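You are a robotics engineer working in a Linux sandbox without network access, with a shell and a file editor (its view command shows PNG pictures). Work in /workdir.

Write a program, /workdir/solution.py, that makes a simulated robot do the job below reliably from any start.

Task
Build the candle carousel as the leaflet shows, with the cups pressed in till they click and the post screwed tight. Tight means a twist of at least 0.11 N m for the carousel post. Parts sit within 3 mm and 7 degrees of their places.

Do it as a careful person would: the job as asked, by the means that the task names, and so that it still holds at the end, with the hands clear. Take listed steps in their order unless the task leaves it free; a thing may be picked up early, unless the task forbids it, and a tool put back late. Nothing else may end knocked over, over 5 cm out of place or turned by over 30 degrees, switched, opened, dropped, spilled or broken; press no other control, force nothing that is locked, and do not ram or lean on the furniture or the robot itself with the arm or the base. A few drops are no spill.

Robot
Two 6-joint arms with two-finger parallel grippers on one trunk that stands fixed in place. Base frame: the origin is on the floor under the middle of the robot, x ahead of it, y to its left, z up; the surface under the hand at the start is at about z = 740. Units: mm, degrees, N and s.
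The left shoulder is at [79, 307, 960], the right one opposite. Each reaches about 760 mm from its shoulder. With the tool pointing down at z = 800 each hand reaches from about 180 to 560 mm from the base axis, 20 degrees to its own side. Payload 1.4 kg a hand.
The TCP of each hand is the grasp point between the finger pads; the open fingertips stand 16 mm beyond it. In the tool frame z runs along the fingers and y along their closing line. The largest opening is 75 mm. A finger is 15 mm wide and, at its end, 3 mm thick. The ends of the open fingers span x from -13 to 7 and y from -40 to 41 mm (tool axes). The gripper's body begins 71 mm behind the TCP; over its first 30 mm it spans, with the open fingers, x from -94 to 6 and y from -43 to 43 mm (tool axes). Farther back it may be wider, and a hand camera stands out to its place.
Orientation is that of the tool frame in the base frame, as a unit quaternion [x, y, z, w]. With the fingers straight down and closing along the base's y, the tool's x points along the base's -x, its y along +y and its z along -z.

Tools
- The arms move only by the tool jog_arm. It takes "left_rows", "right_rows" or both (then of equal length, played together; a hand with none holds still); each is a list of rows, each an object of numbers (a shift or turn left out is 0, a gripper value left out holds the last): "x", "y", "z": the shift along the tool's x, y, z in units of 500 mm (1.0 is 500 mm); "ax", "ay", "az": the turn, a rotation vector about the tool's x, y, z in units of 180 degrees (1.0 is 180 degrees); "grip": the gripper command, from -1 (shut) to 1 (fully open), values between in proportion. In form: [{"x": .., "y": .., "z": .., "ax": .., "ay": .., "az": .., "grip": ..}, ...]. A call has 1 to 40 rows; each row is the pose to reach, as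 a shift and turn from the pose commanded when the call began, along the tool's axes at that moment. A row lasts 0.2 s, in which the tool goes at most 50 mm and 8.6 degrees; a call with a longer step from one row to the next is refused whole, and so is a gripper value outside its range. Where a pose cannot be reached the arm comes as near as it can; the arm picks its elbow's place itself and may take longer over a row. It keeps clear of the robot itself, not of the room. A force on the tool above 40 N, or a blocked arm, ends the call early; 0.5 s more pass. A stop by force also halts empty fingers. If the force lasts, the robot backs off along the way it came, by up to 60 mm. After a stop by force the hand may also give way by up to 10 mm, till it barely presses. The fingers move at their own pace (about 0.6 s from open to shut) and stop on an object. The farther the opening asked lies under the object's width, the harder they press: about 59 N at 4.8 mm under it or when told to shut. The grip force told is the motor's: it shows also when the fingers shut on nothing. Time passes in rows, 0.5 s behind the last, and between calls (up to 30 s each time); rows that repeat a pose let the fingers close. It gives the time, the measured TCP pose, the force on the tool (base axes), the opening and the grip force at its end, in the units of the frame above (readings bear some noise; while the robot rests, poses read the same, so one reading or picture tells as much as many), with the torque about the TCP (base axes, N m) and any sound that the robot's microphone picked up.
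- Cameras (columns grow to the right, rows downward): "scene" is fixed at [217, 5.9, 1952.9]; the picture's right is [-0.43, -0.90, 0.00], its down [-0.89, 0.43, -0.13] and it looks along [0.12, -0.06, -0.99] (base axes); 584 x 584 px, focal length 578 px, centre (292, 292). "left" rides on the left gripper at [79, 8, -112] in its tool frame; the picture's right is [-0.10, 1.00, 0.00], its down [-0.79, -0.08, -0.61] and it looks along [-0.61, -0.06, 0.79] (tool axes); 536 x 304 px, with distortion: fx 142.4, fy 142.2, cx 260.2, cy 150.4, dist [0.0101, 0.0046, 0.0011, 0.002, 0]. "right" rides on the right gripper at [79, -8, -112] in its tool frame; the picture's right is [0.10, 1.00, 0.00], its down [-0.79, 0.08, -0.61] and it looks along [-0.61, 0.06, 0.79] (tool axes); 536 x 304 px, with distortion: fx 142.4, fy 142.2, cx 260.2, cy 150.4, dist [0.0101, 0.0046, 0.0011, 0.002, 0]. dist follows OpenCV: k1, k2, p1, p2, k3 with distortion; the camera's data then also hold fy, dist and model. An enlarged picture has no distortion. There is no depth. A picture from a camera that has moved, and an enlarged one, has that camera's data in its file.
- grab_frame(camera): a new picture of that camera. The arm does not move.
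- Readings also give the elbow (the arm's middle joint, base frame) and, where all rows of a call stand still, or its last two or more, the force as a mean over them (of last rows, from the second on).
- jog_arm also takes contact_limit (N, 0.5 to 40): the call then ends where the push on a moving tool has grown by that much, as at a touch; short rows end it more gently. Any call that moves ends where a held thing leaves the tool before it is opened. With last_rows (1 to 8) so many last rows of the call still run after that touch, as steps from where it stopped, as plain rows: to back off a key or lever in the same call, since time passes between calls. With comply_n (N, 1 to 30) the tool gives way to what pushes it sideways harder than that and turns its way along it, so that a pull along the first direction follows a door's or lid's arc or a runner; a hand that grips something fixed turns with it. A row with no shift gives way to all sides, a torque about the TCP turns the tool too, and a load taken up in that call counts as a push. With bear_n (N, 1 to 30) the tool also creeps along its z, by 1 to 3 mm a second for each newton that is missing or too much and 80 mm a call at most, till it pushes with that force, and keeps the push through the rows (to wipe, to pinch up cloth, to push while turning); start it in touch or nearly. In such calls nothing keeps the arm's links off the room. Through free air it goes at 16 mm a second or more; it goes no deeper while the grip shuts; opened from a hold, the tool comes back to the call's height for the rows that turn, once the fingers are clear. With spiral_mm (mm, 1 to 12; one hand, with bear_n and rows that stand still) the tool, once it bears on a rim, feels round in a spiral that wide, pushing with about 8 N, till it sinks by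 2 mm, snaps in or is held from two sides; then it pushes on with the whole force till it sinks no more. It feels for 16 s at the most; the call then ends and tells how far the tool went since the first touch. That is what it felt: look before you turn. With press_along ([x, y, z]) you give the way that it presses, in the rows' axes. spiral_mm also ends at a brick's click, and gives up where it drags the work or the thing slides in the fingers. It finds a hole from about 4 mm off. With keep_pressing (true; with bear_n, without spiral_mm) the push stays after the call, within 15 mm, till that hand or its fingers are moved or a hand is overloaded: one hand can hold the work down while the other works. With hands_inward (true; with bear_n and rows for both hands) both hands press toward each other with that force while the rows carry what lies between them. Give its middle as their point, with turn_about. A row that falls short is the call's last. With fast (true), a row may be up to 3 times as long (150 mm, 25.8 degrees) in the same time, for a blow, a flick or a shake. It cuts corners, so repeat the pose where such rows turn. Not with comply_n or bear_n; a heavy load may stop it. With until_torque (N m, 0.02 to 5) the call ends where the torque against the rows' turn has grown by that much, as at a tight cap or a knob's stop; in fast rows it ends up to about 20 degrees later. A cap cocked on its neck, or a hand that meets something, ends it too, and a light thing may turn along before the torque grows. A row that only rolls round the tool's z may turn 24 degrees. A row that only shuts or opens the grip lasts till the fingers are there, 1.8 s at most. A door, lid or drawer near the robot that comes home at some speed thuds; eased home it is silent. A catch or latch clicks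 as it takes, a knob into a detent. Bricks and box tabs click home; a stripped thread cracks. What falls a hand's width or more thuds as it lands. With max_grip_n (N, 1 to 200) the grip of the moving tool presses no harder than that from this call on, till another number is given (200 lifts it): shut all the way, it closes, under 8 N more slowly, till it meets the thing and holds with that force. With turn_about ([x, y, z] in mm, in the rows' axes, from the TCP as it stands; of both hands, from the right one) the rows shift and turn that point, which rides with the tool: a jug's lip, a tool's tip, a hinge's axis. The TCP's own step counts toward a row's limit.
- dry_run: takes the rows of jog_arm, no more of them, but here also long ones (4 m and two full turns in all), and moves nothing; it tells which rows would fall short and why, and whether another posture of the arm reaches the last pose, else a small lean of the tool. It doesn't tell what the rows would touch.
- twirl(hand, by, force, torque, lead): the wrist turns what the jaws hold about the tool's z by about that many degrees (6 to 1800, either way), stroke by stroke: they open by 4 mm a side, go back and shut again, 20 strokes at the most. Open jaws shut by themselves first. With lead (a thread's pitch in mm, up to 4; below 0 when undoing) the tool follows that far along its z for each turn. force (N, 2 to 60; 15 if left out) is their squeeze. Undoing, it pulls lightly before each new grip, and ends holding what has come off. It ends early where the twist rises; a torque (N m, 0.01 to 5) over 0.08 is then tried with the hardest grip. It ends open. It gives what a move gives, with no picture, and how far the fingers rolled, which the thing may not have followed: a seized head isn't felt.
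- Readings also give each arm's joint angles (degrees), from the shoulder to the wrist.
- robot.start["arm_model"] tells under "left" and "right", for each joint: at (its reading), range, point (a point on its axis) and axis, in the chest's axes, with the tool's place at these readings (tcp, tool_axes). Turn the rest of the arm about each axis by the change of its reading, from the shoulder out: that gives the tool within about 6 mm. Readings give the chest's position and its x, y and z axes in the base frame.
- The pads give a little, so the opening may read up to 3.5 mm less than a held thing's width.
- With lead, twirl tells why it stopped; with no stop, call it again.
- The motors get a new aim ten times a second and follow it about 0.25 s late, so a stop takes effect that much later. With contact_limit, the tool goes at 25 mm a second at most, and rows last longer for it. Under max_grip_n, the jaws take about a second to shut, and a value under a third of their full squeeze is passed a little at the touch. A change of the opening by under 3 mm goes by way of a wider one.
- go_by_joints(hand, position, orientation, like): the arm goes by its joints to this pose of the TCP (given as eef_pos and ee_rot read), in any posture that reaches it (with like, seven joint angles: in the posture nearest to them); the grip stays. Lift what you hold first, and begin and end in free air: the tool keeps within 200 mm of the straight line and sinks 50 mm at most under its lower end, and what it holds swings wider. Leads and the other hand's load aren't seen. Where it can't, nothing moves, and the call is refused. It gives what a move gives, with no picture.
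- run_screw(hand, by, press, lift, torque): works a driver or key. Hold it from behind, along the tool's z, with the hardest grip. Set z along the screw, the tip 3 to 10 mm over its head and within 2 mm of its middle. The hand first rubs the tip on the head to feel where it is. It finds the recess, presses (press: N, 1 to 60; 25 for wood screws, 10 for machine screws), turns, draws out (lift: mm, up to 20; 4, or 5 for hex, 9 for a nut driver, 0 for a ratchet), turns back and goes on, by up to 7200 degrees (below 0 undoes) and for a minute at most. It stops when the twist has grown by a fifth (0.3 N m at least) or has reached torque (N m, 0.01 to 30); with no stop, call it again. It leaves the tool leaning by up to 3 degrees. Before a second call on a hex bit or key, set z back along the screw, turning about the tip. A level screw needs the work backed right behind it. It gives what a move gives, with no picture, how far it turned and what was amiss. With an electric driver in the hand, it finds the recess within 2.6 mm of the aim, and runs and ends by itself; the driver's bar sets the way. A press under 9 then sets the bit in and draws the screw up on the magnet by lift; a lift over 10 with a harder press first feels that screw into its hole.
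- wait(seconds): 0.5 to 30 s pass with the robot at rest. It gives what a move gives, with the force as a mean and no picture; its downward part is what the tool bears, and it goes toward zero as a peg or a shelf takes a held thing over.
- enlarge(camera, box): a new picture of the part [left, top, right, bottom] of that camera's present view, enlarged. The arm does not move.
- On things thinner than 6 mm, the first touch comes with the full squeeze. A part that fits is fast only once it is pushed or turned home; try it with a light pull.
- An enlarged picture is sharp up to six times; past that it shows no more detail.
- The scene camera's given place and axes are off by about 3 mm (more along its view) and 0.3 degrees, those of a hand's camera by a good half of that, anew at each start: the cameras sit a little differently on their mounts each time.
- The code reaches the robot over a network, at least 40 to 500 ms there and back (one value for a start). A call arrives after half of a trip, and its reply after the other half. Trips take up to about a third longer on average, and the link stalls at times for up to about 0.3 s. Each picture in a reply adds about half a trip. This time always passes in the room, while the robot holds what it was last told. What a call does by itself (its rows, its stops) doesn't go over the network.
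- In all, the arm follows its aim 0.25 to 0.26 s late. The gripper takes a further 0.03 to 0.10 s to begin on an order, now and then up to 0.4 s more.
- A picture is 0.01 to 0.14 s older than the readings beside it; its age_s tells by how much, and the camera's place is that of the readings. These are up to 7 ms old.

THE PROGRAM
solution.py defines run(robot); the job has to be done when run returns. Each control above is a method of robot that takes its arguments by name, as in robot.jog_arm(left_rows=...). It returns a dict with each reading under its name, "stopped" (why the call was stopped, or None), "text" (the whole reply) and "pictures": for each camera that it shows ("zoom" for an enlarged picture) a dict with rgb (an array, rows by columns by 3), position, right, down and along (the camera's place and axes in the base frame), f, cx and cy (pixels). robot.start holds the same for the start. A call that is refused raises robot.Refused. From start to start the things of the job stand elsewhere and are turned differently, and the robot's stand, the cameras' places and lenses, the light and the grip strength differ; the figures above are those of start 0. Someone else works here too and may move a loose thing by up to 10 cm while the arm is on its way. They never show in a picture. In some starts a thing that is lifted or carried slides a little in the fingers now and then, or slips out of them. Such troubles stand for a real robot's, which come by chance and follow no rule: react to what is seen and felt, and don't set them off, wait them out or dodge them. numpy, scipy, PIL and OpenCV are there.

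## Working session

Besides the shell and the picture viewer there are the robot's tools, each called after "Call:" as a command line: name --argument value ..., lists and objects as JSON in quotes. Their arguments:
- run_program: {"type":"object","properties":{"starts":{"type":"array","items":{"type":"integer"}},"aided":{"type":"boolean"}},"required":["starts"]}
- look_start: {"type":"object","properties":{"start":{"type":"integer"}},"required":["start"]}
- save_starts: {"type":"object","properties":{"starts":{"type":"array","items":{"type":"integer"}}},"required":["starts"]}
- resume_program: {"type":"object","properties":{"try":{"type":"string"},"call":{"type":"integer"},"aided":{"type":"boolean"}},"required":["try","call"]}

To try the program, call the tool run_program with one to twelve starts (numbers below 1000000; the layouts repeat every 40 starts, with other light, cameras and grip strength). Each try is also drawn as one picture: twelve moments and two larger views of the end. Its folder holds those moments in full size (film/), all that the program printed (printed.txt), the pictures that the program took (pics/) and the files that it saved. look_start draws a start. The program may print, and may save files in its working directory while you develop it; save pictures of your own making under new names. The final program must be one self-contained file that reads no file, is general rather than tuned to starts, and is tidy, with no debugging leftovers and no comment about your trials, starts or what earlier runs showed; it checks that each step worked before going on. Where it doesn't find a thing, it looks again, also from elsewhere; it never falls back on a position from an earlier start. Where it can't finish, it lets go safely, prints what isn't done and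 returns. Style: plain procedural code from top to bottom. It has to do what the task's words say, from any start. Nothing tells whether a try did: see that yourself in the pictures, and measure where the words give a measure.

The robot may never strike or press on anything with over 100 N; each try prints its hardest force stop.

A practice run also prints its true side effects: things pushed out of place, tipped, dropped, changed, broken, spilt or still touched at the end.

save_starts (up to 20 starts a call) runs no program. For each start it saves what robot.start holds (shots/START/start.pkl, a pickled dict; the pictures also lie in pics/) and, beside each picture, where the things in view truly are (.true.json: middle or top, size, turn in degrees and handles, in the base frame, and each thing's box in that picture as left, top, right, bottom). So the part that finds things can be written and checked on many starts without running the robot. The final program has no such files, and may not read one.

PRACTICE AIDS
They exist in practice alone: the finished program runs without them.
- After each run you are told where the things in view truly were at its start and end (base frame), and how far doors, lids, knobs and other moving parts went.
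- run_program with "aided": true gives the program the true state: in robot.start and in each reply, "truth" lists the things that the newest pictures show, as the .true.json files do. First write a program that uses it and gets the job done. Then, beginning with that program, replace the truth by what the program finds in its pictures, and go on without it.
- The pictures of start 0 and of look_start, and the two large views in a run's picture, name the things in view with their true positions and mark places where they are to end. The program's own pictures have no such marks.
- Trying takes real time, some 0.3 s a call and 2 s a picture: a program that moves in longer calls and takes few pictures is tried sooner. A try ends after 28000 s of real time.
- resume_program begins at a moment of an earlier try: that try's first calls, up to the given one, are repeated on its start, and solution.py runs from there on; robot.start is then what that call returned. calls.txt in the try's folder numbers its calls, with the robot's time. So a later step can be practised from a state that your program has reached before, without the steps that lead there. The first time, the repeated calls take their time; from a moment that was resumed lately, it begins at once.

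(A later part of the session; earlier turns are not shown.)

```bash
cd /workdir && cat src/1_geometry.py src/2_models.py
```

```text
"""Build the candle carousel: post, four cups, four candles, hub and six vanes.

Poses are 4x4 matrices in the base frame; units are mm, degrees and N.
"""
import cv2
import numpy as np
from numpy.linalg import inv, norm
from scipy.optimize import least_squares
from scipy.sparse.csgraph import dijkstra
from scipy.spatial import ConvexHull
from scipy.spatial.transform import Rotation

TABLE = 740.0
HANDS = ("left", "right")
SIDE = {"left": 1.0, "right": -1.0}
X, Y, Z = 0, 1, 2

state = {}      # the robot, its last readings and what is known about each arm
things = []     # everything found on the table
dice = np.random.default_rng(0)


class Trouble(Exception):
    """A step did not work out."""


# ---------------------------------------------------------------- geometry

def shift(x=0.0, y=0.0, z=0.0):
    xyz = np.stack(np.broadcast_arrays(x, y, z), -1)
    pose = np.tile(np.eye(4), xyz.shape[:-1] + (1, 1))
    pose[..., :3, 3] = xyz
    return pose


def turn(axis, degrees):
    angle = np.radians(degrees)
    i, j = (axis + 1) % 3, (axis + 2) % 3
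    pose = np.tile(np.eye(4), np.shape(angle) + (1, 1))
    pose[..., i, i] = pose[..., j, j] = np.cos(angle)
    pose[..., j, i] = np.sin(angle)
    pose[..., i, j] = -np.sin(angle)
    return pose


def pose_of(rotation, position):
    pose = shift(*position)
    pose[:3, :3] = rotation
    return pose


def put(pose, points):
    """The points of a frame, seen from the frame in which its pose is given."""
    return np.asarray(points) @ np.swapaxes(pose[..., :3, :3], -1, -2) + pose[..., None, :3, 3]


def as_step(pose):
    """A pose as shift and rotation vector."""
    return np.r_[pose[:3, 3], Rotation.from_matrix(pose[:3, :3]).as_rotvec(degrees=True)]


def from_step(step):
    return pose_of(Rotation.from_rotvec(step[3:], degrees=True).as_matrix(), step[:3])


def yaw_of(pose):
    return np.degrees(np.arctan2(pose[..., 1, 0], pose[..., 0, 0]))


def tilt_of(pose):
    return np.degrees(np.arccos(np.clip(pose[..., 2, 2], -1, 1)))


def wrap(degrees, period=360.0):
    return (degrees + period / 2) % period - period / 2


def grid(*axes):
    """All combinations of the given values, as one flat array for each."""
    return [a.ravel() for a in np.meshgrid(*axes, indexing="ij")]


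# ---------------------------------------------------------------- kinematics

JOINT_LOW = np.array([-148.0, -88, 2, -88, 2, -118])
JOINT_HIGH = np.array([173.0, 118, 175, 88, 178, 118])
UPPER_ARM, FOREARM, ELBOW_OFFSET, WRIST = 264.0, 245.0, 60.0, 74.0
FLANGE = shift(166.3, 0, -44) @ turn(Y, 90)


def arm_root(hand):
    return shift(60, 300 * SIDE[hand], 960) @ shift(*state[hand]["root"])


def links(hand, joints):
    """The frames of upper arm, forearm, wrist and tool."""
    s = SIDE[hand]
    q = np.moveaxis(np.asarray(joints, float), -1, 0)
    upper = arm_root(hand) @ turn(Z, -s * q[0]) @ shift(20) @ turn(Y, q[1])
    fore = upper @ shift(z=UPPER_ARM) @ turn(Y, q[2] - 90)
    wrist = fore @ shift(FOREARM, 0, ELBOW_OFFSET) @ turn(Y, q[3])
    tool = wrist @ shift(WRIST) @ turn(Z, s * (q[4] - 90)) @ turn(X, -s * q[5]) @ FLANGE
    return upper, fore, wrist, tool


def pointing(azimuth, lean):
    """The tool turned this way about the vertical, its fingers leaning forward from straight down."""
    return turn(Z, azimuth) @ turn(Y, 180 - lean)


def tool_at(hand, joints):
    return links(hand, joints)[3]


def joints_for(hand, tool):
    """Joint angles for tool poses; NaN where the arm is too short."""
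    s = SIDE[hand]
    centre = inv(arm_root(hand)) @ tool @ inv(FLANGE)
    bearing = np.degrees(np.arctan2(centre[..., 1, 3], centre[..., 0, 3]))
    m = turn(Z, -bearing) @ centre
    pitch = np.arctan2(-m[..., 2, 0], m[..., 0, 0])
    out = m[..., 0, 3] - 20 - WRIST * np.cos(pitch)
    up = m[..., 2, 3] + WRIST * np.sin(pitch)
    fore = np.hypot(FOREARM, ELBOW_OFFSET)
    cosine = (out ** 2 + up ** 2 - UPPER_ARM ** 2 - fore ** 2) / (2 * UPPER_ARM * fore)
    bend = np.arccos(np.where(abs(cosine) < 1, cosine, np.nan))
    shoulder = np.arctan2(out, up) - np.arctan2(fore * np.sin(bend), UPPER_ARM + fore * np.cos(bend))
    elbow = bend + np.arctan2(ELBOW_OFFSET, FOREARM)
    swing = np.arcsin(np.clip(m[..., 1, 0], -1, 1))
    roll = np.arctan2(-m[..., 1, 2], m[..., 1, 1])
    return np.degrees(np.stack([-s * np.radians(bearing), shoulder, elbow, pitch - shoulder - elbow + np.pi / 2,
                                np.pi / 2 + s * swing, -s * roll], -1))


# ---------------------------------------------------------------- shapes of the things

def ring(radius, z=0.0, count=24):
    angle = np.arange(count) * 2 * np.pi / count
    return np.c_[radius * np.cos(angle), radius * np.sin(angle), np.full(count, z)]


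def lathe(*profile, count=24):
    return np.vstack([ring(radius, z, count) for radius, z in profile])


def oblong(half_x, half_y, z=0.0):
    return np.array([[half_x, half_y, z], [-half_x, half_y, z], [-half_x, -half_y, z], [half_x, -half_y, z]], float)


def slab(xs, ys, zs):
    return np.column_stack(grid(xs, ys, zs)).astype(float)


def make_model(solids, holes=(), step=1.2):
    """A shape of convex solids (corners, colour) and holes in the first one, with points sampled along all edges.

    A hole is its outline on top and, if it is chamfered, the outline below the chamfer.
    """
    edges, planes = [], []
    for number, (corners, _) in enumerate(solids):
        hull = ConvexHull(corners)
        planes.append(np.unique(hull.equations.round(5), axis=0))
        for face, (vertices, neighbours) in enumerate(zip(hull.simplices, hull.neighbors)):
            for k, other in enumerate(neighbours):
                first, second = hull.equations[[face, other], :3]
                if other > face and first @ second < 0.99999:
                    edges.append(np.r_[corners[np.delete(vertices, k)].ravel(), first, second, number])
    for hole in holes:
        for outline in hole:
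            for start, end, top in zip(outline, np.roll(outline, -1, 0), hole[0]):
                facing = np.array([0, 0, 1.0]) if np.all(start == top) else np.cross(top - start, end - start)
                edges.append(np.r_[start, end, np.tile(facing / norm(facing), 2), -1])
    edges = np.array(edges)
    length = norm(edges[:, 3:6] - edges[:, :3], axis=1)
    count = np.maximum(1, np.round(length / step)).astype(int)
    where = np.concatenate([(np.arange(n) + 0.5) / n for n in count])[:, None]
    each = np.repeat(edges, count, 0)
    span = each[:, 3:6] - each[:, :3]
    corners = np.vstack([solid[0] for solid in solids])
    middle = (corners.min(0) + corners.max(0)) / 2
    return dict(solids=solids, holes=holes, planes=planes, corners=corners, middle=middle,
                radius=norm(corners - middle, axis=1).max(), point=each[:, :3] + where * span,
                along=span / norm(span, axis=1, keepdims=True), first=each[:, 6:9], second=each[:, 9:12],
                solid=each[:, 12].astype(int), length=np.repeat(length / count, count))


def vane_solids():
    """Block, peg and pitched blade; the origin is under the block, x runs along the blade."""
    block = np.vstack([oblong(7.35, 5.35, z) for z in (0, 18)]
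                      + [oblong(a, b, z) for z in (0.65, 17.35) for a, b in ((8, 5.35), (7.35, 6))])
    peg = np.vstack([oblong(6, 3.5), oblong(6, 3.5, -10.5), oblong(4.8, 2.3, -12)])
    arc = np.radians([0, 22, 44, 66, 88, 105])
    half = np.vstack([[8, 5.2], np.c_[60 + 12 * np.cos(arc), 6.4 + 12 * np.sin(arc)]])
    blade = [(x, side * y, z) for x, y in half for side in (-1, 1) for z in (-1.2, 1.2)]
    return [(block, "wood"), (peg, "wood"), (put(BLADE, blade), "white")]


def finger_solids(opening):
    """The two fingers in the tool frame, each as a tip and a root."""
    tip = slab((-6, 4.7), (0.25, 2.5), [16]), slab((-8, 6.3), (0.25, 3), [14])
    middle = slab((-29, 6.3), (0.7, 7.4), [-12])
    root = slab((-75, 6.2), (2.3, 26), [-55])
    return [(np.vstack(part) * [1, side, 1] + [0, side * opening / 2, 0], "dark")
            for part in ((*tip, middle), (middle, root)) for side in (-1, 1)]


def holes_at(seats, *outlines):
    return [[put(seat, outline) for outline in outlines] for seat in seats]


def moved(solids, pose):
    return [(put(pose, corners), colour) for corners, colour in solids]


BLADE = shift(z=11) @ turn(X, 35)
BASE_HEIGHT = 20.0
CUP_HOLES = turn(Z, 90.0 * np.arange(4)) @ shift(62.2)
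SOCKETS = turn(Z, 60.0 * np.arange(6)) @ shift(32)
DROOP = shift(0.7, 0, 0.3) @ turn(Y, 5)      # how a vane hangs in its socket
RACKED_CANDLES = shift(40.0 * np.arange(4) - 90, 0, 8)
RACKED_POST = shift(85, 0, 8)

CANDLE = [(lathe((6.25, 0), (6.25, 65), (1.5, 74)), "red")]
POST = [(lathe((10, 14.5), (10, 159), (8, 161)), "wood"), (lathe((12.3, 0), (13, 0.7), (13, 12.5), (11, 14.5)), "brass"),
        (lathe((3, 161), (3, 193), (2, 194), count=12), "steel")]
CANDLE_RACK = [(slab((-114.6, 114.6), (-29.8, 29.8), (0, 27.6)), "wood")]
RACK_HOLES = holes_at(RACKED_CANDLES, ring(8.1, 19.6)) + holes_at([RACKED_POST], ring(14.8, 19.6))
MODELS = {
    "base": make_model([(lathe((90, -BASE_HEIGHT), (90, -0.7), (89.3, 0), count=96), "brown"),
                        (lathe((3.7, 0), (3.7, 11.5), (3, 12.3), count=16), "steel")],
                       holes_at(CUP_HOLES, ring(9.45), ring(8.28, -1.3)), 2.0),
    "post": make_model(POST, step=2.5),
    "cup": make_model([(lathe((10.41, 0), (10.41, 15.45), (9.9, 15.95), count=36), "brass"),
                       (lathe((17.9, 0), (17.9, -0.8), (10.3, -6), count=48), "brass"),
                       (lathe((7.9, -6), (7.9, -11), (7, -12)), "brass")], [[ring(8.23, 15.95), ring(6.77, 14.1)]]),
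    "candle": make_model(CANDLE),
    "hub": make_model([(lathe((44, -17), (44, 0), count=48), "brown"), (lathe((11, 0), (11, 24), (8, 27)), "brown")],
                      holes_at(SOCKETS, oblong(7.45, 4.95), oblong(6.2, 3.65, -1.3))),
    "vane": make_model(vane_solids()),
    "candle rack": make_model(CANDLE_RACK, RACK_HOLES, 3),
    "full rack": make_model(CANDLE_RACK + moved(POST, RACKED_POST)
                            + [solid for seat in RACKED_CANDLES for solid in moved(CANDLE, seat)], RACK_HOLES, 3),
    "vane rack": make_model([(slab((-149.6, 149.6), (-19.8, 19.8), (0, 25.6)), "wood")],
                            holes_at(shift(50.0 * np.arange(6) - 125, 0, 25.6), oblong(4.2, 6.6)), 3),
    "leaflet": make_model([(np.vstack([slab((0, 300), (-215, 215), [0]), slab((150, 160), (-215, 215), [265])]),
                            "white")], step=8),
}


def add_thing(kind, pose, on=None):
    things.append(dict(kind=kind, pose=pose, on=on, seat=None, done=False, unsure=False, moves=0, failures=0))
    return things[-1]


def all_of(kind):
    return [thing for thing in things if thing["kind"] == kind]


def with_riders(thing):
    """A thing and all that it carries."""
    return [thing] + [rider for other in things if other["on"] is thing for rider in with_riders(other)]


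def relocate(thing, pose):
    change = pose @ inv(thing["pose"])
    for rider in with_riders(thing):
        rider["pose"] = change @ rider["pose"]


def root_of(thing):
    return root_of(thing["on"]) if thing["on"] else thing


def middle_of(thing):
    return put(thing["pose"], [MODELS[thing["kind"]]["middle"]])[0]


def others(*left_out):
    return [thing for thing in things if not any(thing is one for one in left_out)]


def apart_from(thing):
    return others(*with_riders(thing)) if thing else things
```

```bash
cd /workdir && cat src/3_vision.py src/4_arm.py
```

```text
# ---------------------------------------------------------------- pictures

# Log red/green, log blue/green and log brightness, each against the table's.
COLOURS = {"table": (0.0, 0.0, -0.1), "dark": (0.19, -0.2, -0.6), "white": (0.21, -0.27, 0.35),
           "wood": (0.34, -0.5, 0.3), "brown": (0.44, -0.44, -0.15), "brass": (0.43, -1.05, -0.1),
           "red": (1.05, -0.12, -0.3)}
GREY = np.array([0.18, -0.19])
GRIPPER_BODY = [slab((-94, 6), (-62, 62), (-101, -55)), lathe((32, -160), (32, -101)) - [44, 0, 0]]


def colour_shares(camera, rgb):
    """For each pixel, how likely it is to show each of the colours."""
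    log = np.log(cv2.GaussianBlur(rgb.astype(np.float32), (0, 0), 0.8) + 6)
    tone = np.dstack([log[..., 0] - log[..., 1], log[..., 2] - log[..., 1], log.mean(2)])
    blue = tone[..., 1] - tone[..., 0] > 0.22
    if blue.mean() > 0.1 or ("table tone", camera) not in state:
        state["table tone", camera] = np.median(tone[blue], 0)
    tone -= state["table tone", camera]
    likelihood = {"steel": 0.0}
    for colour, (red, blue, light) in COLOURS.items():
        way = np.array([red, blue]) - GREY
        strength = norm(way)
        way /= strength
        spread = 0.03 + 0.2 * strength, 0.025 + 0.06 * strength, 0.45
        a, b = tone[..., 0] - red, tone[..., 1] - blue
        distance = ((a * way[0] + b * way[1]) / spread[0]) ** 2 + ((b * way[0] - a * way[1]) / spread[1]) ** 2
        distance += ((tone[..., 2] - light) / spread[2]) ** 2
        likelihood[colour] = (1 + distance / 8) ** -5.5 / np.prod(spread)
    total = sum(likelihood.values())
    shares = {colour: (value / total).astype(np.float32) for colour, value in likelihood.items()}
    shares["steel"] = shares["dark"] + shares["white"]
    return shares


def camera_pose(raw):
    axes = Rotation.from_matrix(np.column_stack([raw["right"], raw["down"], raw["along"]]))
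    return pose_of(axes.as_matrix(), raw["position"])


def project(picture, points):
    seen = put(inv(picture["eye"]), points)
    return seen[..., :2] / np.maximum(seen[..., 2:], 5.0) * picture["f"] + picture["centre"]


def on_level(picture, pixel, height):
    """Where the ray through a pixel meets a level plane."""
    ray = picture["eye"][:3, :3] @ np.r_[(pixel - picture["centre"]) / picture["f"], 1]
    return picture["eye"][:3, 3] + ray * (height - picture["eye"][2, 3]) / min(ray[2], -0.02)


def pixel_size(picture, point):
    return max(put(inv(picture["eye"]), [point])[0, 2], 20.0) / picture["f"]


def fill(canvas, pixels, value):
    outline = cv2.convexHull(np.round(np.clip(pixels - 0.5, -4000, 4000) * 8).astype(np.int32))
    cv2.fillConvexPoly(canvas, outline, value, cv2.LINE_8, 3)


def develop(camera, raw):
    """Prepare an enlarged picture: the camera's true pose, the colours and what the hand hides."""
    picture = dict(eye=camera_pose(raw), f=raw["f"], centre=np.array([raw["cx"], raw["cy"]]), fingers=[],
                   shares=colour_shares(camera, raw["rgb"]), hidden=np.zeros(raw["rgb"].shape[:2], np.uint8),
                   lab=cv2.GaussianBlur(cv2.cvtColor(raw["rgb"].astype(np.float32) / 255, cv2.COLOR_RGB2Lab),
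                                        (0, 0), 0.8))
    if camera in HANDS:
        arm = state[camera]
        picture["joints"] = joints_for(camera, shift(*arm["root"]) @ picture["eye"] @ inv(arm["told mount"]))
        picture["tool"] = tool_at(camera, picture["joints"] + arm["offsets"])
        picture["eye"] = picture["tool"] @ arm["mount"]
        for corners in [solid[0] for solid in finger_solids(opening_of(camera))] + GRIPPER_BODY:
            corners = put(picture["tool"], corners)
            picture["fingers"].append(ConvexHull(corners).equations)
            fill(picture["hidden"], project(picture, corners), 1)
    shelf = SHELF["point"][SHELF["solid"] == 0]
    shelf = shelf[put(inv(picture["eye"]), shelf)[:, 2] > 20]
    if len(shelf):
        fill(picture["hidden"], project(picture, shelf), 1)
    return picture


def snap(camera, points, margin=8.0):
    """An enlarged picture that takes in the given points."""
    native = state["robot"].start["pictures"][camera]
    eye = tool_of(camera) @ state[camera]["mount"] if camera in HANDS else camera_pose(native)
    view = dict(eye=eye, f=native["f"], centre=np.array([native["cx"], native["cy"]]))
    size = np.array(native["rgb"].shape[1::-1], float)
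    pixels = np.clip(project(view, points), 0, size)
    half = np.ptp(pixels, axis=0) / 2 + margin / pixel_size(view, np.mean(points, 0))
    half = size / 2 * np.clip(np.max(2 * half / size), 1 / 6, 0.8)
    middle = np.clip((pixels.min(0) + pixels.max(0)) / 2, half, size - half)
    box = [round(float(value), 1) for value in (*(middle - half), *(middle + half))]
    return develop(camera, state["robot"].enlarge(camera=camera, box=box)["pictures"]["zoom"])


# ---------------------------------------------------------------- fitting a model to the edges in a picture

def behind(planes, eye, points, grow):
    """Which points a convex solid, grown a little, hides from the eye."""
    height = points @ planes[:, :3].T + planes[:, 3] - grow
    rate = (eye - points) @ planes[:, :3].T
    cross = -height / np.where(abs(rate) < 1e-9, 1e-9, rate)
    return np.min(np.where(rate >= 0, cross, 1), 1) > np.max(np.where(rate < 0, cross, 0), 1) + 1e-4


def visible_edges(model, pose, picture, around):
    """The model's edge points that the picture shows, which of them are outline, and the outline's share in view."""
    eye = picture["eye"][:3, 3]
    own_eye = put(inv(pose), [eye])[0]
    front = [np.sum((own_eye - model["point"]) * model[face], 1) > 0 for face in ("first", "second")]
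    outline = front[0] != front[1]
    crease = (np.sum(model["first"] * model["second"], 1) < 0.8) | (model["solid"] < 0)
    index = np.flatnonzero(outline | front[0] & crease)
    for number, planes in enumerate(model["planes"]):
        own = np.maximum(model["solid"][index], 0) == number
        index = index[own | ~behind(planes, own_eye, model["point"][index], -0.05)]
    whole = outline[index].sum()
    pixels = project(picture, put(pose, model["point"][index]))
    index = index[np.all((pixels > 3) & (pixels < np.array(picture["hidden"].shape[::-1]) - 3), 1)]
    for planes in picture["fingers"]:
        index = index[~behind(planes, eye, put(pose, model["point"][index]), 1.0)]
    ray = put(pose, [model["middle"]])[0] - eye
    for thing in around:
        other, way = MODELS[thing["kind"]], middle_of(thing) - eye
        if norm(way - ray * np.clip(way @ ray / (ray @ ray), 0, 1)) < other["radius"] + model["radius"]:
            into = inv(thing["pose"])
            for planes in other["planes"]:
                index = index[~behind(planes, put(into, [eye])[0], put(into @ pose, model["point"][index]), 0.5)]
    return index, outline[index], outline[index].sum() / max(whole, 1)


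def find_edges(model, pose, picture, index, outline, reach):
    """Look across each edge point for the picture's edge: how far off it lies (mm), and how clear it is."""
    points = put(pose, model["point"][index])
    sight = points - picture["eye"][:3, 3]
    across = np.cross(model["along"][index] @ pose[:3, :3].T, sight)
    across /= norm(across, axis=1, keepdims=True) + 1e-9
    outward = (model["first"] + model["second"])[index] @ pose[:3, :3].T
    across *= np.where(np.sum(across * outward, 1) < 0, -1, 1)[:, None]
    pixels = project(picture, points)
    normal = project(picture, points + model["along"][index] @ pose[:3, :3].T * 0.01) - pixels
    normal = normal[:, ::-1] * [1, -1] / (norm(normal, axis=1, keepdims=True) + 1e-12)
    per_mm = np.sum((project(picture, points + across * 0.01) - pixels) * normal, 1) * 100
    normal *= np.sign(per_mm)[:, None]
    steps = np.arange(-np.ceil(reach) - 2, np.ceil(reach) + 2.1, 0.5)
    lines = (pixels[:, None] + normal[:, None] * steps[:, None] - 0.5).astype(np.float32)

    def sample(image):
        return cv2.remap(image, lines, None, cv2.INTER_LINEAR, borderMode=cv2.BORDER_REPLICATE)

    lab = sample(picture["lab"])
    slope = norm(lab[:, 2:] - lab[:, :-2], axis=2)
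    before, here, after = slope[:, 2:-4], slope[:, 3:-3], slope[:, 4:-2]
    clear = np.minimum(here / 6, 1) * (here >= before) * (here >= after)
    colours = np.array([colour for _, colour in model["solids"]])[model["solid"][index]]
    for colour in set(colours):
        own, rows = sample(picture["shares"][colour]), outline & (colours == colour)
        clear[rows] *= np.minimum((0.2 + own[rows, :-8]) * (1.4 - own[rows, 8:]), 1)
    hole = model["solid"][index] < 0
    inward = np.sum(across * (model["along"][index] @ turn(Z, 90)[:3, :3].T @ pose[:3, :3].T), 1)
    darker = (lab[:, :-8, 0] - lab[:, 8:, 0]) * np.sign(inward)[:, None]
    clear[hole] *= np.clip(darker[hole] / 8, 0, 1)
    best = np.argmax(clear * np.exp(-(steps[4:-4] / reach) ** 2), 1)
    before, here, after, clear = (a[np.arange(len(best)), best] for a in (before, here, after, clear))
    offset = steps[4:-4][best] + np.clip(0.25 * (before - after) / np.minimum(before - 2 * here + after, -1e-6), -1, 1)
    return points, across, offset / np.maximum(abs(per_mm), 1e-6), clear


def fit(model, guess, picture, spread, reach, around=(), axes=None, prior=None):
    """Move a model onto its edges in the picture, from up to reach mm off; gives its pose and a quality of 0 to 1.

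    The spread tells how far it may shift along and turn about the given axes, away from the prior pose.
    """
    prior = guess if prior is None else prior
    middle = put(guess, [model["middle"]])[0]
    axes = shift(*middle) if axes is None else axes
    pixel = pixel_size(picture, middle)
    lever = np.eye(6)
    lever[:3, 3:] = np.radians(np.cross(axes[:3, 3] - guess[:3, 3], np.eye(3)))
    to_axes = np.kron(np.eye(2), axes[:3, :3].T) @ lever / np.array(spread, float)[:, None]
    firm = to_axes.T @ to_axes
    pose, quality = guess, 0.0
    for search in np.r_[np.geomspace(max(reach / pixel, 2.5), 2.5, 6), 2.0, 2.0]:
        index, outline, share = visible_edges(model, pose, picture, around)
        if outline.sum() < 8:
            return pose, 0.0
        points, across, offset, clear = find_edges(model, pose, picture, index, outline, search)
        jacobian = np.c_[across, np.radians(np.cross(points - pose[:3, 3], across))]
        back = np.r_[prior[:3, 3] - pose[:3, 3], as_step(prior @ inv(pose))[3:]]
        noise = np.hypot(0.15, 0.2 * search * pixel)
        trust = clear * model["length"][index] / 4 * np.where(outline | (model["solid"][index] < 0), 1, 0.3)
        step = np.zeros(6)
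        for width in (3, 2, 1.5, 1.5):
            weight = trust / noise ** 2 / (1 + ((offset - jacobian @ step) / (width * noise)) ** 2) ** 2
            step = np.linalg.solve(jacobian.T @ (jacobian * weight[:, None]) + firm,
                                   jacobian.T @ (weight * offset) + firm @ back)
        pose = pose_of(from_step(step)[:3, :3] @ pose[:3, :3], pose[:3, 3] + step[:3])
        hit = np.minimum(clear * 3, 1) * (abs(offset - jacobian @ step) < max(0.9 * pixel, 0.45))
        counted = model["length"][index] * (outline | (model["solid"][index] < 0))
        quality = hit @ counted / counted.sum() * min(1.0, share / 0.25)
    return pose, quality


# ---------------------------------------------------------------- searching a picture for a shape

def match(model, poses, picture, reach, around=()):
    """Slide each of the poses level by up to reach mm, to where its colours fit best; best poses first."""
    middles = put(poses, [model["middle"]])[:, 0]
    pixel = pixel_size(picture, middles.mean(0))
    shrink = max(1.0, model["radius"] / pixel / 28)
    corners = project(picture, put(poses, model["corners"])) / shrink
    border = int(np.ceil(reach / pixel / shrink))
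    low = np.floor(corners.min((0, 1))) - 3
    size = (np.ceil(corners.max((0, 1))) + 3 - low).astype(int)
    if size.max() > 400:
        return []
    warp = np.c_[np.eye(2) / shrink, border - low + 0.5 / shrink - 0.5]
    hidden = picture["hidden"].copy()
    colours = sorted({colour for _, colour in model["solids"]})
    for thing in around:
        for points, colour in MODELS[thing["kind"]]["solids"]:
            if colour in colours and thing["kind"] != "leaflet":
                fill(hidden, project(picture, put(thing["pose"], points)), 1)

    def window(image):
        image = cv2.GaussianBlur(image * (1 - hidden), (0, 0), 0.4 * shrink)
        return cv2.warpAffine(image, warp, tuple(size + 2 * border))

    shares = picture["shares"]
    own = sum(shares[colour] for colour in colours if colour != "steel")
    gains = [window(shares[colour] - 0.3 - 0.7 * shares["table"]) for colour in colours] + [window(-0.7 * own)]
    gains += [window(0.3 - own)] if len(model["holes"]) else []
    ends = np.cumsum([len(points) for points, _ in model["solids"]])[:-1]
    found = []
    for pose, middle, pixels in zip(poses, middles, corners - low):
        labels = np.zeros(size[::-1], np.uint8)
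        depths = [norm(put(pose, points).mean(0) - picture["eye"][:3, 3]) for points, _ in model["solids"]]
        pieces = np.split(pixels, ends)
        for k in np.argsort(depths)[::-1]:
            fill(labels, pieces[k], 1 + colours.index(model["solids"][k][1]))
        labels[(cv2.dilate(labels, np.ones((5, 5))) > 0) & (labels == 0)] = len(colours) + 1
        if pose[:3, 2] @ (picture["eye"][:3, 3] - middle) > 0:
            for hole in model["holes"]:
                fill(labels, project(picture, put(pose, hole[-1])) / shrink - low, len(colours) + 2)
        score = sum(cv2.matchTemplate(gain, (labels == 1 + k).astype(np.float32), cv2.TM_CCORR)
                    for k, gain in enumerate(gains))
        _, best, _, place = cv2.minMaxLoc(score)
        pixel_found = project(picture, [middle])[0] + (np.array(place) - border) * shrink
        found.append((best, shift(*(on_level(picture, pixel_found, middle[2]) - middle)) @ pose))
    return [pose for _, pose in sorted(found, key=lambda entry: -entry[0])]


def patches(picture, colour, height, least_area):
    """The patches of one colour on the table that no known thing explains, as pixel count and place."""
    hidden = picture["hidden"].copy()
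    for thing in things:
        for points, _ in MODELS[thing["kind"]]["solids"]:
            fill(hidden, project(picture, put(thing["pose"], points)), 1)
    mask = (picture["shares"][colour] > 0.5) & (cv2.dilate(hidden, np.ones((5, 5))) == 0)
    mask = cv2.morphologyEx(mask.astype(np.uint8), cv2.MORPH_OPEN, np.ones((3, 3)))
    _, _, stats, centres = cv2.connectedComponentsWithStats(mask)
    found = []
    for pixels, centre in zip(stats[1:, cv2.CC_STAT_AREA], centres[1:]):
        place = on_level(picture, centre + 0.5, TABLE + height)
        on_table = np.all((place[:2] > state["table"][0]) & (place[:2] < state["table"][1]))
        if on_table and pixels * pixel_size(picture, place) ** 2 > least_area:
            found.append((pixels, place))
    return found


# ---------------------------------------------------------------- moving an arm

FRICTION = np.array([0.13, 0.25, 0.2, 0.2, 0.17, 0.2])      # how far each joint stays behind its command
STIFFNESS = np.array([80.0, 80, 80, 11, 10, 10])            # N m per radian
ARM_FLEX = 0.2                                              # mm per N that the readings do not show
FULL_OPENING = 75.0


def call(control, **arguments):
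    state["reading"] = getattr(state["robot"], control)(**arguments)
    state["clicks"] += any(sound in state["reading"]["text"].partition("heard:")[2] for sound in ("snap", "click"))
    return state["reading"]


def joints_of(hand):
    return np.delete(state["reading"][hand + "_joint angles"], 2) + state[hand]["offsets"]


def tool_of(hand):
    return tool_at(hand, joints_of(hand))


def opening_of(hand):
    return state["reading"][hand + "_grip_width"]


def row_of(pose):
    step = as_step(pose)
    return dict(zip(("x", "y", "z", "ax", "ay", "az"), map(float, np.r_[step[:3] / 500, step[3:] / 180])))


def subdivide(hand, path, millimetres, degrees):
    """Cut a path of joint angles into steps in which the tool goes no farther than this."""
    fine = [np.asarray(path[0])]
    for start, end in zip(path, path[1:]):
        tools = tool_at(hand, np.linspace(start, end, 9))
        steps = inv(tools[:-1]) @ tools[1:]
        angles = Rotation.from_matrix(steps[:, :3, :3]).magnitude()
        count = 8 * max(norm(steps[:, :3, 3], axis=1).max() / millimetres, np.degrees(angles.max()) / degrees)
        fine += list(np.linspace(start, end, int(count) + 2)[1:])
    return np.array(fine)


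def give(hand, joints, force):
    """How far the soft joints must be sent beyond a posture, to press straight down with the fingertips."""
    nudged = tool_at(hand, joints[..., None, :] + np.vstack([np.zeros(6), np.eye(6) * 0.01]))
    heights = put(nudged, [(0, 0, 10)])[..., 0, 2] / 1000
    return np.degrees(force * (heights[..., :1] - heights[..., 1:]) / np.radians(0.01) / STIFFNESS)


def aim_of(hand):
    """The posture that the next move starts from: in free air the measured one, in touch the one last aimed at."""
    return joints_of(hand) if state[hand]["force"] is None else state[hand]["aim"]


def follow(hand, path, pace=35.0, force=None, **options):
    """Drive through these joint angles, making up for the joints' friction; in touch, press down with a force."""
    arm = state[hand]
    path = subdivide(hand, [aim_of(hand), *path], pace, min(6.5, pace))
    pushes = give(hand, path, force or 0.0)
    ramp = int(np.ceil(abs((force or 0.0) - (arm["force"] or 0.0)) / 2))
    pushes = np.vstack([np.linspace(arm["push"], pushes[0], ramp + 1), pushes[1:]])
    path = np.vstack([np.tile(path[0], (ramp, 1)), path])
    for first in range(0, len(path) - 1, 36):
        origin = inv(tool_at(hand, path[first] - arm["offsets"] + arm["slack"] + arm["push"]))
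        rows = []
        for k in range(first + 1, min(first + 37, len(path))):
            slack = np.clip(arm["slack"] + 3 * (path[k] - path[k - 1]), -FRICTION, FRICTION)
            rows.append(row_of(origin @ tool_at(hand, path[k] - arm["offsets"] + slack + pushes[k])))
            arm.update(aim=path[k], slack=slack, push=pushes[k], force=force)
        if call("jog_arm", **{hand + "_rows": rows + rows[-1:]}, **options)["stopped"]:
            arm.update(slack=np.zeros(6), push=np.zeros(6), force=None)
            return state["reading"]["stopped"]
    return None


def line_to(hand, goal):
    """The joint angles along a straight move of the tool."""
    start = tool_at(hand, aim_of(hand))
    step = as_step(inv(start) @ goal)
    count = int(max(norm(step[:3]) / 8, norm(step[3:]) / 4)) + 1
    path = joints_for(hand, np.array([start @ from_step(step * (k + 1) / count) for k in range(count)]))
    if not np.all(joint_room(hand, path) > 0):
        raise Trouble("out of the arm's reach")
    return path


def drive(hand, path, pace, force=None):
    stopped = follow(hand, path, pace, force)
    if stopped:
        raise Trouble(f"the {hand} arm was stopped: {stopped}")


def move(hand, goal, pace=12.0, force=None):
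    drive(hand, line_to(hand, goal), pace, force)


def settle(hand, goal, within, blocked=6.0):
    """Move straight, then correct by the readings; if the hand stays far behind, something is in its way."""
    for _ in range(3):
        move(hand, goal)
        miss = norm((tool_of(hand) - goal)[:3, 3] * [1, 1, 0.6])
        if miss > blocked:
            state[hand]["force"] = 0.0
            relax(hand)
            raise Trouble(f"something is in the way of the {hand} hand")
        if miss < within:
            return


def relax(hand):
    """Take the push off the hand, leaving it where it has got to."""
    if state[hand]["force"] is not None:
        follow(hand, [joints_of(hand)], 12.0)


def set_fingers(hand, opening, squeeze=200):
    grip = float(np.clip(2 * opening / FULL_OPENING - 1, -1, 1))
    call("jog_arm", **{hand + "_rows": [dict(grip=grip)]}, max_grip_n=squeeze)
    return opening_of(hand)


# ---------------------------------------------------------------- keeping clear

SHELF = make_model([(slab((-80, 170), (-430, 430), (812, 877)), "dark"),
                    (lathe((45, 877), (45, 1500), count=12), "dark")]
                   + [(lathe((58, 877), (58, 1015), count=12) + [60, y, 0], "dark") for y in (-300, 300)], step=30)
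FOREARM_BALLS = np.array([(0, 0, 0, 48)] + [(x, 0, ELBOW_OFFSET, 42) for x in (20, 70, 120, 170, 210)], float)
WRIST_BALLS = np.array([(0, -22, 0, 42), (0, 22, 0, 42), (25, 0, 50, 40), (WRIST, 0, 55, 42), (WRIST, 0, 0, 38)], float)
BODY_BALLS = np.array([(x, y, -84, 18) for x in (-80, -56, -32, -8) for y in (-36, -12, 12, 36)]
                      + [(-44, 0, z, 32) for z in (-115, -140)], float)


def finger_balls(opening):
    """Balls (x, y, z, radius) that fill the fingers, in the tool frame."""
    balls = []
    for z in (14.8, 12.5, 10, 7, 4, 0, -4, -9, -15, -22, -30, -40, -50, -60):
        back = np.interp(z, (-57, -45, -12, 14, 16), (-90, -60, -29, -8, -6))
        inner, outer = np.interp(z, (-60, -12, 14), (2.3, 0.7, 0.25)), np.interp(z, (-60, -12, 15), (27, 7.4, 2.7))
        radius = (outer - inner) / 2
        for x in np.linspace(back + radius, 6.3 - radius, 2 + int((6.3 - back - 2 * radius) / max(4, 1.7 * radius))):
            balls += [(x, side * (opening / 2 + inner + radius), z, radius) for side in (-1, 1)]
    return np.array(balls)


def hand_balls(hand, opening):
    """The whole hand, thickened the more the farther from the fingertips."""
    camera = state[hand]["mount"][:3, 3]
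    stalk = [(x, camera[1], -112, 9) for x in (5, 20, 35, 50, 62)] + [(*camera, 16)]
    balls = np.vstack([finger_balls(opening), BODY_BALLS, stalk])
    balls[:, 3] += 0.025 * norm(balls[:, :3] - [0, 0, 14], axis=1)
    return balls


def part_balls(kind, in_hand):
    points = MODELS[kind]["point"]
    points = put(in_hand, points[np.unique(np.round(points / 5), axis=0, return_index=True)[1]])
    return np.c_[points, np.ones(len(points))]


def arm_balls(hand, joints, carried):
    """Centres and radii of the balls that fill forearm, wrist and what the wrist carries."""
    _, fore, wrist, tool = links(hand, joints)
    groups = (fore, FOREARM_BALLS), (wrist, WRIST_BALLS), (tool, carried)
    return (np.concatenate([put(frame, balls[:, :3]) for frame, balls in groups], -2),
            np.concatenate([balls[:, 3] for _, balls in groups]))


def model_gaps(centres, radii, obstacles, far=25.0):
    """For each set of balls, its gap to the nearest of the obstacles (model, pose)."""
    gaps = np.full(len(centres), far)
    reach = radii[:, None] + far
    low, high = (centres - reach).min(1), (centres + reach).max(1)
    for model, pose in obstacles:
        for (corners, _), planes in zip(model["solids"], model["planes"]):
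            corners = put(pose, corners)
            sets = np.flatnonzero(np.all((high > corners.min(0)) & (low < corners.max(0)), 1))
            near = np.all(abs(centres[sets] - (corners.min(0) + corners.max(0)) / 2)
                          < np.ptp(corners, axis=0) / 2 + reach, 2)
            row, ball = np.nonzero(near)
            if len(row):
                points = put(inv(pose), centres[sets[row], ball])
                np.minimum.at(gaps, sets[row], np.max(points @ planes[:, :3].T + planes[:, 3], 1) - radii[ball])
    return gaps


def placed(some_things):
    return [(MODELS[thing["kind"]], thing["pose"]) for thing in some_things]


def other_hand(hand):
    return HANDS[1 - HANDS.index(hand)]


def parked(hand):
    return joints_for(hand, shift(300, 390 * SIDE[hand], 1060) @ pointing(20 * SIDE[hand], 20))


def gaps_at(hand, joints, carried, around, other_joints=None):
    """For each posture, the arm's gap to things, wall and robot, and its height over the table."""
    centres, radii = arm_balls(hand, joints, carried)
    heights = np.min(centres[..., 2] - radii, 1) - state["floor"]
    gaps = model_gaps(centres, radii, placed(around) + [(SHELF, np.eye(4))])
    gaps = np.minimum(gaps, state["wall"] - np.max(centres[..., 1] + radii, 1))
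    centres, radii = centres[:, radii > 14], radii[radii > 14]
    other = other_hand(hand)
    other_joints = parked(other) if other_joints is None else other_joints
    other_centres, other_radii = arm_balls(other, other_joints, hand_balls(other, FULL_OPENING))
    for centre, radius in zip(other_centres[other_radii > 14], other_radii[other_radii > 14]):
        gaps = np.minimum(gaps, np.min(norm(centres - centre, axis=2) - radii, 1) - radius - 30)
    own = put(inv(links(hand, joints)[0]), centres[:, len(FOREARM_BALLS):])
    own[..., 2] -= np.clip(own[..., 2], 0, UPPER_ARM)
    gaps = np.minimum(gaps, np.min(norm(own, axis=2) - radii[len(FOREARM_BALLS):], 1) - 45)
    return np.c_[gaps, heights]


def carried_by(hand):
    arm = state[hand]
    load = [part_balls(rider["kind"], arm["in hand"] @ inv(arm["load"]["pose"]) @ rider["pose"])
            for rider in (with_riders(arm["load"]) if arm["load"] else [])]
    return np.vstack([hand_balls(hand, opening_of(hand))] + load)


def joint_room(hand, joints):
    """How many degrees a posture is from the nearest joint limit or the stretched elbow."""
    told = joints - state[hand]["offsets"]
    room = np.minimum(told - JOINT_LOW, JOINT_HIGH - told)
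    room[..., 2] = np.minimum(room[..., 2], told[..., 2] - 33)
    return np.nan_to_num(room.min(-1), nan=-1.0)


def route(hand, goal):
    """A path of joint angles through free air to the goal posture."""
    start, carried, around = joints_of(hand), carried_by(hand), apart_from(state[hand]["load"])
    ends, other_joints = np.array([start, goal]), joints_of(other_hand(hand))
    end_tools, end_gaps = tool_at(hand, ends), gaps_at(hand, ends, carried, around, other_joints)

    def clear(joints):
        """Wide gaps are asked for, except close to an end that is tight itself."""
        away = norm(tool_at(hand, joints)[:, None, :3, 3] - end_tools[:, :3, 3], axis=2)
        wanted = np.min(end_gaps - 1.5 + np.maximum(away[..., None] - 12, 0) * [0.12, 0.4], 1)
        return np.all(gaps_at(hand, joints, carried, around, other_joints) >= np.minimum(wanted, [16, 60]), 1)

    if clear(subdivide(hand, ends, 8, 3)).all():
        return [goal]
    rises = shift(z=np.array([25.0, 60, 110, 170, 240]))[:, None] @ end_tools
    backs = end_tools @ shift(z=-np.array([30.0, 70, 130]))[:, None]
    nodes = np.vstack([joints_for(hand, rises).reshape(-1, 6), joints_for(hand, backs).reshape(-1, 6)])
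    for count, scatter in ((40, 10), (120, 18), (300, 28)):
        between = start + dice.uniform(-0.1, 1.1, (count, 1)) * (goal - start)
        nodes = np.vstack([nodes, between + dice.normal([0, -scatter, -scatter / 2, 0, 0, 0], scatter, (count, 6))])
        nodes = nodes[joint_room(hand, nodes) > 3]
        nodes = nodes[clear(nodes)]
        points = np.vstack([ends, nodes])
        lengths = norm((points[:, None] - points) * [1, 1, 0.8, 0.5, 0.5, 0.4], axis=2) + 5
        checked = set()
        while len(checked) < 2 * count:
            before = dijkstra(lengths, indices=0, return_predecessors=True)[1]
            if before[1] < 0:
                break
            chain = [1]
            while chain[0] != 0:
                chain.insert(0, before[chain[0]])
            for edge in zip(chain, chain[1:]):
                if edge not in checked:
                    checked.add(edge)
                    if not clear(subdivide(hand, points[list(edge)], 8, 3)).all():
                        lengths[edge] = lengths[edge[::-1]] = np.inf
                        break
            else:
                return list(points[chain[1:]])
    raise Trouble(f"no free way for the {hand} arm")


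def travel(hand, goal):
    """Take the arm through free air to the goal posture."""
    drive(hand, route(hand, goal), 35.0 if state[hand]["load"] is None else 25.0)


def park(hand):
    if norm(joints_of(hand) - parked(hand)) > 12:
        travel(hand, parked(hand))
```

```bash
cd /workdir && cat src/5_survey.py
```

```text
# ---------------------------------------------------------------- finding the things

def resting(height, pitch=0.0, roll=0.0):
    return shift(z=TABLE + height) @ turn(Y, pitch) @ turn(X, roll)


ALL_ROUND = np.arange(0.0, 360, 12)
# How each kind can lie on the table, the likeliest way first, and the turns that look different.
RESTING = {
    "base": [(resting(BASE_HEIGHT), np.arange(0.0, 90, 7.5))],
    "full rack": [(resting(0), np.arange(0.0, 360, 6))],
    "candle rack": [(resting(0), np.arange(0.0, 360, 6))],
    "vane rack": [(resting(0), np.arange(0.0, 180, 4))],
    "hub": [(resting(17), np.arange(0.0, 60, 7.5)), (resting(26.4, 143), ALL_ROUND[::2]), (resting(27, 180), [0])],
    "cup": [(resting(12), [0]), (resting(16, 180), [0]), (resting(13.3, 45.5), ALL_ROUND[::2]),
            (resting(16.1, 116), ALL_ROUND[::2])],
    "candle": [(resting(6.5, 90), ALL_ROUND), (resting(0), [0])],
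    "post": [(resting(10, 90), np.arange(0.0, 360, 6)), (resting(0), [0])],
    "vane": [(resting(*way), ALL_ROUND) for way in ((6.2, -4.2, -76.9), (7, -8.3, 90), (18.5, 6.7, 144.5), (26, 0, 0),
                                                    (11.5, 11, 10), (12, -20, -35), (22, 15, -70), (7, -8.3, -90))],
}
# The colour that gives each kind away, its height, its least area, and how far it may lie from the middle.
CLUES = {"base": ("brown", 20, 7000, 45), "hub": ("brown", 20, 1500, 25), "cup": ("brass", 15, 150, 18),
         "candle": ("red", 8, 150, 25), "post": ("wood", 10, 1000, 50), "vane": ("steel", 15, 130, 32),
         **dict.fromkeys(("full rack", "candle rack", "vane rack"), ("wood", 25, 2500, 90))}
GOOD_FIT = 0.55


def corners_of(thing):
    return put(thing["pose"], MODELS[thing["kind"]]["corners"])


def resting_ways(kind, place, around):
    """How a thing of this kind may lie at a place: only vanes and what has fallen lie in more than one way."""
    if kind not in state["fallen"] and kind != "vane":
        return RESTING[kind][:1]
    levels = [0.0] + [height for support, height in (("base", BASE_HEIGHT), ("vane rack", 26), ("candle rack", 28))
                      if kind in state["fallen"] and model_gaps(place[None, None], np.zeros(1), placed(
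                          [thing for thing in around if thing["kind"] == support]))[0] < 20]
    return [(shift(z=level) @ rest, yaws) for level in levels for rest, yaws in RESTING[kind]]


def recognise(kind, picture, place, around, reach=None, ways=None):
    """The pose and quality of the best fitting thing of this kind near a place."""
    model, best = MODELS[kind], (None, 0.0)
    for rank, (rest, yaws) in enumerate(ways or resting_ways(kind, place, around)):
        turns = turn(Z, np.array(yaws, float))
        middles = put(turns @ rest, [model["middle"]])[:, 0]
        poses = shift(*(on_level(picture, project(picture, [place])[0], middles[0, 2]) - middles).T) @ turns @ rest
        loose = (3, 1.5, 1.5) if tilt_of(rest) < 1 and kind != "base" else (8, 6, 6)
        spread, search = (15, 15, *loose, 15), 2.5 + model["radius"] / 12
        for guess in match(model, poses, picture, reach or CLUES[kind][3], around)[:2]:
            pose, quality = fit(model, guess, picture, spread, search, around)
            if len(yaws) > 1 and len(model["holes"]) and tilt_of(pose) < 15:
                guess = (match(model, pose @ turn(Z, yaw_of(rest) - yaw_of(pose)) @ turns, picture, 2, around) + [pose])[0]
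                pose, quality = fit(model, guess, picture, spread, search, around)
            if quality - 0.05 * (rank > 0) > best[1]:
                best = pose, quality - 0.05 * (rank > 0)
        if best[1] > 0.85:
            break
    return best


def collect(kind, count, pictures):
    """Add things of one kind that the pictures show, the best seen first, till there are this many."""
    colour, height, area, _ = CLUES[kind]
    clues = [(pixels, place, picture) for picture in pictures for pixels, place in patches(picture, colour, height, area)]
    found = []
    for _, place, picture in sorted(clues, key=lambda clue: -clue[0])[:40]:
        if all(norm(place - seen) > 22 or merit < 0.55 for merit, _, seen in found):
            pose, quality = recognise(kind, picture, place, things)
            if quality > GOOD_FIT:
                found.append((quality - 0.25 * pixel_size(picture, place), pose, place))
    model = MODELS[kind]
    for _, pose, _ in sorted(found, key=lambda entry: -entry[0]):
        middle = put(pose, [model["middle"]])[0]
        apart = all(norm(middle - middle_of(thing)) > 25 for thing in all_of(kind))
        if apart and len(all_of(kind)) < count:
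            add_thing(kind, pose)
    return len(all_of(kind)) == count


def look_at(hand, point, distance, unlike=()):
    """Bring the hand's camera to where it sees a point from steeply above, and otherwise than from the given postures."""
    bearing = np.degrees(np.arctan2(*(point - arm_root(hand)[:3, 3])[1::-1]))
    swing, tilt, off_axis, farther = grid(np.arange(-90, 91, 22.5), np.arange(-40, 51, 6), (10, 17, 24),
                                          (1, 1.1, 1.25, 1.45, 1.7))
    tools = pointing(bearing + swing, tilt)
    sight = (tools @ turn(Y, -off_axis))[:, :3, 2]
    tools[:, :3, 3] = point - sight * (distance * farther)[:, None] - put(tools, [state[hand]["mount"][:3, 3]])[:, 0]
    joints = joints_for(hand, tools)
    cost = np.degrees(np.arccos(-sight[:, 2])) + 50 * (farther - 1) + 0.15 * abs(swing) + 0.2 * off_axis
    for posture in unlike:
        cost += 80 * np.exp(-(norm(joints - posture, axis=1) / 70) ** 2)
    usable = np.flatnonzero(joint_room(hand, joints) > 5)
    gaps = gaps_at(hand, joints[usable], carried_by(hand), apart_from(state[hand]["load"])) if len(usable) else 0
    usable = usable[np.all(gaps > np.array([20, 60 if state["floor"] == TABLE else 0]), -1)]
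    if not len(usable):
        raise Trouble(f"the {hand} camera cannot be brought to look there")
    best = joints[usable[np.argmin(cost[usable])]]
    park(other_hand(hand))
    travel(hand, best)
    return best


def nearer_hand(point):
    return "left" if point[1] > 0 else "right"


def table_pictures(round_number):
    """Pictures that cover the table; each round looks from other places."""
    pictures = []
    for hand in HANDS:
        for x in (230, 400, 570):
            spot = np.array([x, 280 * SIDE[hand], TABLE]) + (dice.uniform(-70, 70, 3) * [1, 1.5, 0] if round_number else 0)
            seen = state.setdefault(("seen from", hand, x), [])
            seen.append(look_at(hand, spot, 340, seen[-2:]))
            pictures += [snap(hand, spot + slab((-110, 160), ys, [0])) for ys in ((-400, 30), (-30, 400))]
    return pictures


def map_table(pictures):
    """Find the table's edges, the wall beside it and the leaflet on it, from where the table's colour shows."""
    xs, ys = np.arange(60.0, 1040, 4), np.arange(-900.0, 800, 4)
    cells = np.column_stack(grid(xs, ys, [TABLE]))
    blue = np.zeros((len(xs), len(ys)), np.float32)
    for picture in pictures:
        pixels = project(picture, cells).reshape(len(xs), len(ys), 2).astype(np.float32)
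        blue = np.maximum(blue, cv2.remap(picture["shares"]["table"] * (1 - picture["hidden"]), pixels, None,
                                          cv2.INTER_LINEAR))
    across, along = ys[(blue > 0.6).sum(0) > 35], xs[(blue > 0.6).sum(1) > 50]
    state["table"] = np.array([[min(along.min(), 170), across.min()], [along.max() + 100, across.max()]])
    state["table seen"] = np.array([[along.min(), across.min()], [along.max(), across.max()]])
    state["wall"] = across.max() + 100
    foot = np.ones((21, 121), np.float32)
    foot[10:, 8:-8] = -1
    best = []
    for yaw in np.arange(-12.0, 13, 2):
        canvas = cv2.warpAffine(np.pad(foot, ((15, 15), (0, 0))), cv2.getRotationMatrix2D((60, 25), yaw, 1), (121, 51))
        _, score, _, (column, row) = cv2.minMaxLoc(cv2.matchTemplate(blue - 0.5, canvas, cv2.TM_CCORR)[100:])
        best.append((score, xs[100 + row + 25] - 6, ys[column + 60], yaw))
    _, x, y, yaw = max(best)
    add_thing("leaflet", shift(x, y, TABLE) @ turn(Z, yaw))


def find_all(wanted, pictures):
    """Collect the wanted numbers of things; while some are missing, look again from elsewhere."""
    for round_number in range(1, 5):
        if all([len(all_of(kind)) == count or collect(kind, count, pictures) for kind, count in wanted.items()]):
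            return True
        if round_number < 4:
            pictures += table_pictures(round_number)
            pictures += [snap("scene", slab((x, x + 330), (y, y + 330), [TABLE])) for x in (150, 450)
                         for y in (-690, -380, -70, 240)] if round_number == 2 else []
    return False


# ---------------------------------------------------------------- calibration

def set_up(robot):
    state.clear()
    things.clear()
    state.update(robot=robot, reading=robot.start, floor=TABLE + 232, wall=560.0, sightings=[], fallen=set(),
                 clicks=0, table=np.array([[90.0, -850], [1000, 700]]))
    state.update({"carried for": [], "last trouble": "not all parts were found"})
    for hand in HANDS:
        arm = state[hand] = dict(offsets=np.zeros(6), root=np.zeros(3), slack=np.zeros(6), push=np.zeros(6), force=None,
                                 load=None, top=None)
        arm["mount"] = arm["told mount"] = inv(tool_of(hand)) @ camera_pose(robot.start["pictures"][hand])


def calibrate_camera(hand):
    """Find where the camera really sits on the hand, from how it sees the fingertips."""
    picture = snap(hand, put(tool_of(hand), slab((-30, 6), (-48, 48), (-20, 16))))
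    picture["fingers"] = []
    model = make_model(finger_solids(opening_of(hand))[:2], step=0.8)
    guesses = picture["tool"] @ shift(*grid((-2.5, 2.5), (-2.5, 2.5), [0]))
    pose, quality = max((fit(model, guess, picture, (3, 3, 3, 0.02, 0.02, 0.02), 4, prior=picture["tool"])
                         for guess in guesses), key=lambda result: result[1])
    if quality > 0.4:
        state[hand]["mount"] = inv(pose) @ picture["eye"]
    return quality > 0.4


def solve_offsets(base):
    """Choose the offsets of the arms' joints and roots so that all sightings agree on one base, lying level."""
    def base_pose(values):
        return shift(values[18], values[19], TABLE + BASE_HEIGHT) @ turn(Z, values[20])

    def errors(values):
        parts = []
        for hand, joints, seen in state["sightings"]:
            own = values[:18].reshape(2, 9)[HANDS.index(hand)]
            error = inv(base_pose(values)) @ shift(*(own[6:] - state[hand]["root"])) @ tool_at(hand, joints + own[:6])
            error = error @ seen @ turn(Z, -90 * np.round(yaw_of(error @ seen) / 90))
            parts.append(as_step(error) / [1, 1, 1, 0.35, 0.35, 0.45])
        return np.concatenate(parts + [values[:18] / np.tile([1.5, 2, 2, 3, 3, 3, 12, 12, 8], 2)])

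    start = [np.r_[state[hand]["offsets"], state[hand]["root"]] for hand in HANDS]
    start = np.r_[np.ravel(start), base["pose"][:2, 3], yaw_of(base["pose"])]
    values = least_squares(errors, start, loss="soft_l1", f_scale=1.5).x
    for hand, own in zip(HANDS, values[:18].reshape(2, 9)):
        state[hand].update(offsets=own[:6], root=own[6:])
    base["pose"] = base_pose(values)


def calibrate_arm(hand, base, distances):
    """Look at the base from several sides and distances, and correct the joints' readings by it."""
    postures = [joints + state[hand]["offsets"] for side, joints, _ in state["sightings"] if side == hand]
    sighted = 0
    for distance in distances * 2:
        postures.append(look_at(hand, base["pose"][:3, 3], distance, postures))
        picture = snap(hand, corners_of(base), 15 if sighted else 40)
        pose, quality = recognise("base", picture, middle_of(base), others(base), 60)
        if quality > GOOD_FIT:
            pose, quality = fit(MODELS["base"], pose, picture, (30, 30, 30, 10, 10, 10), 2, others(base))
            state["sightings"].append((hand, picture["joints"], inv(picture["tool"]) @ pose))
            solve_offsets(base)
            sighted += 1
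        if sighted == len(distances):
            return
    if sighted < 2:
        raise Trouble(f"the {hand} camera does not see the base well enough")


def survey():
    """Calibrate both arms and find everything on the table."""
    for hand in HANDS:
        follow(hand, [joints_of(hand) - [0, 10, 0, 0, 0, 0]])
    for hand in HANDS:
        park(hand)
    for hand in HANDS:
        set_fingers(hand, FULL_OPENING)
        for x in (400, 300, 500):
            look_at(hand, np.array([x, 100 * SIDE[hand], TABLE]), 400)
            if calibrate_camera(hand):
                break
        else:
            raise Trouble(f"the {hand} camera does not see the fingers")
    if not find_all({"base": 1}, [snap("right", slab((280, 680), (-300, 200), [TABLE]))]):
        raise Trouble("the base was not found")
    base = state["part"] = all_of("base")[0]
    base["done"] = True
    for hand in HANDS[::-1]:
        calibrate_arm(hand, base, [340, 340, 400, 340])
    state["floor"] = TABLE + 212
    pictures = table_pictures(0)
    map_table(pictures)
    complete = find_all({"full rack": 1, "vane rack": 1, "hub": 1, "cup": 4, "vane": 6}, pictures)
    if not all_of("full rack"):
        raise Trouble("the rack with the candles was not found")
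    rack = all_of("full rack")[0]
    rack["kind"] = "candle rack"
    for kind, seat in [("post", RACKED_POST)] + [("candle", seat) for seat in RACKED_CANDLES]:
        add_thing(kind, rack["pose"] @ seat, rack)
    state["floor"] = TABLE
    for hand in HANDS[::-1]:
        calibrate_arm(hand, base, [220, 220, 260])
    return complete
```

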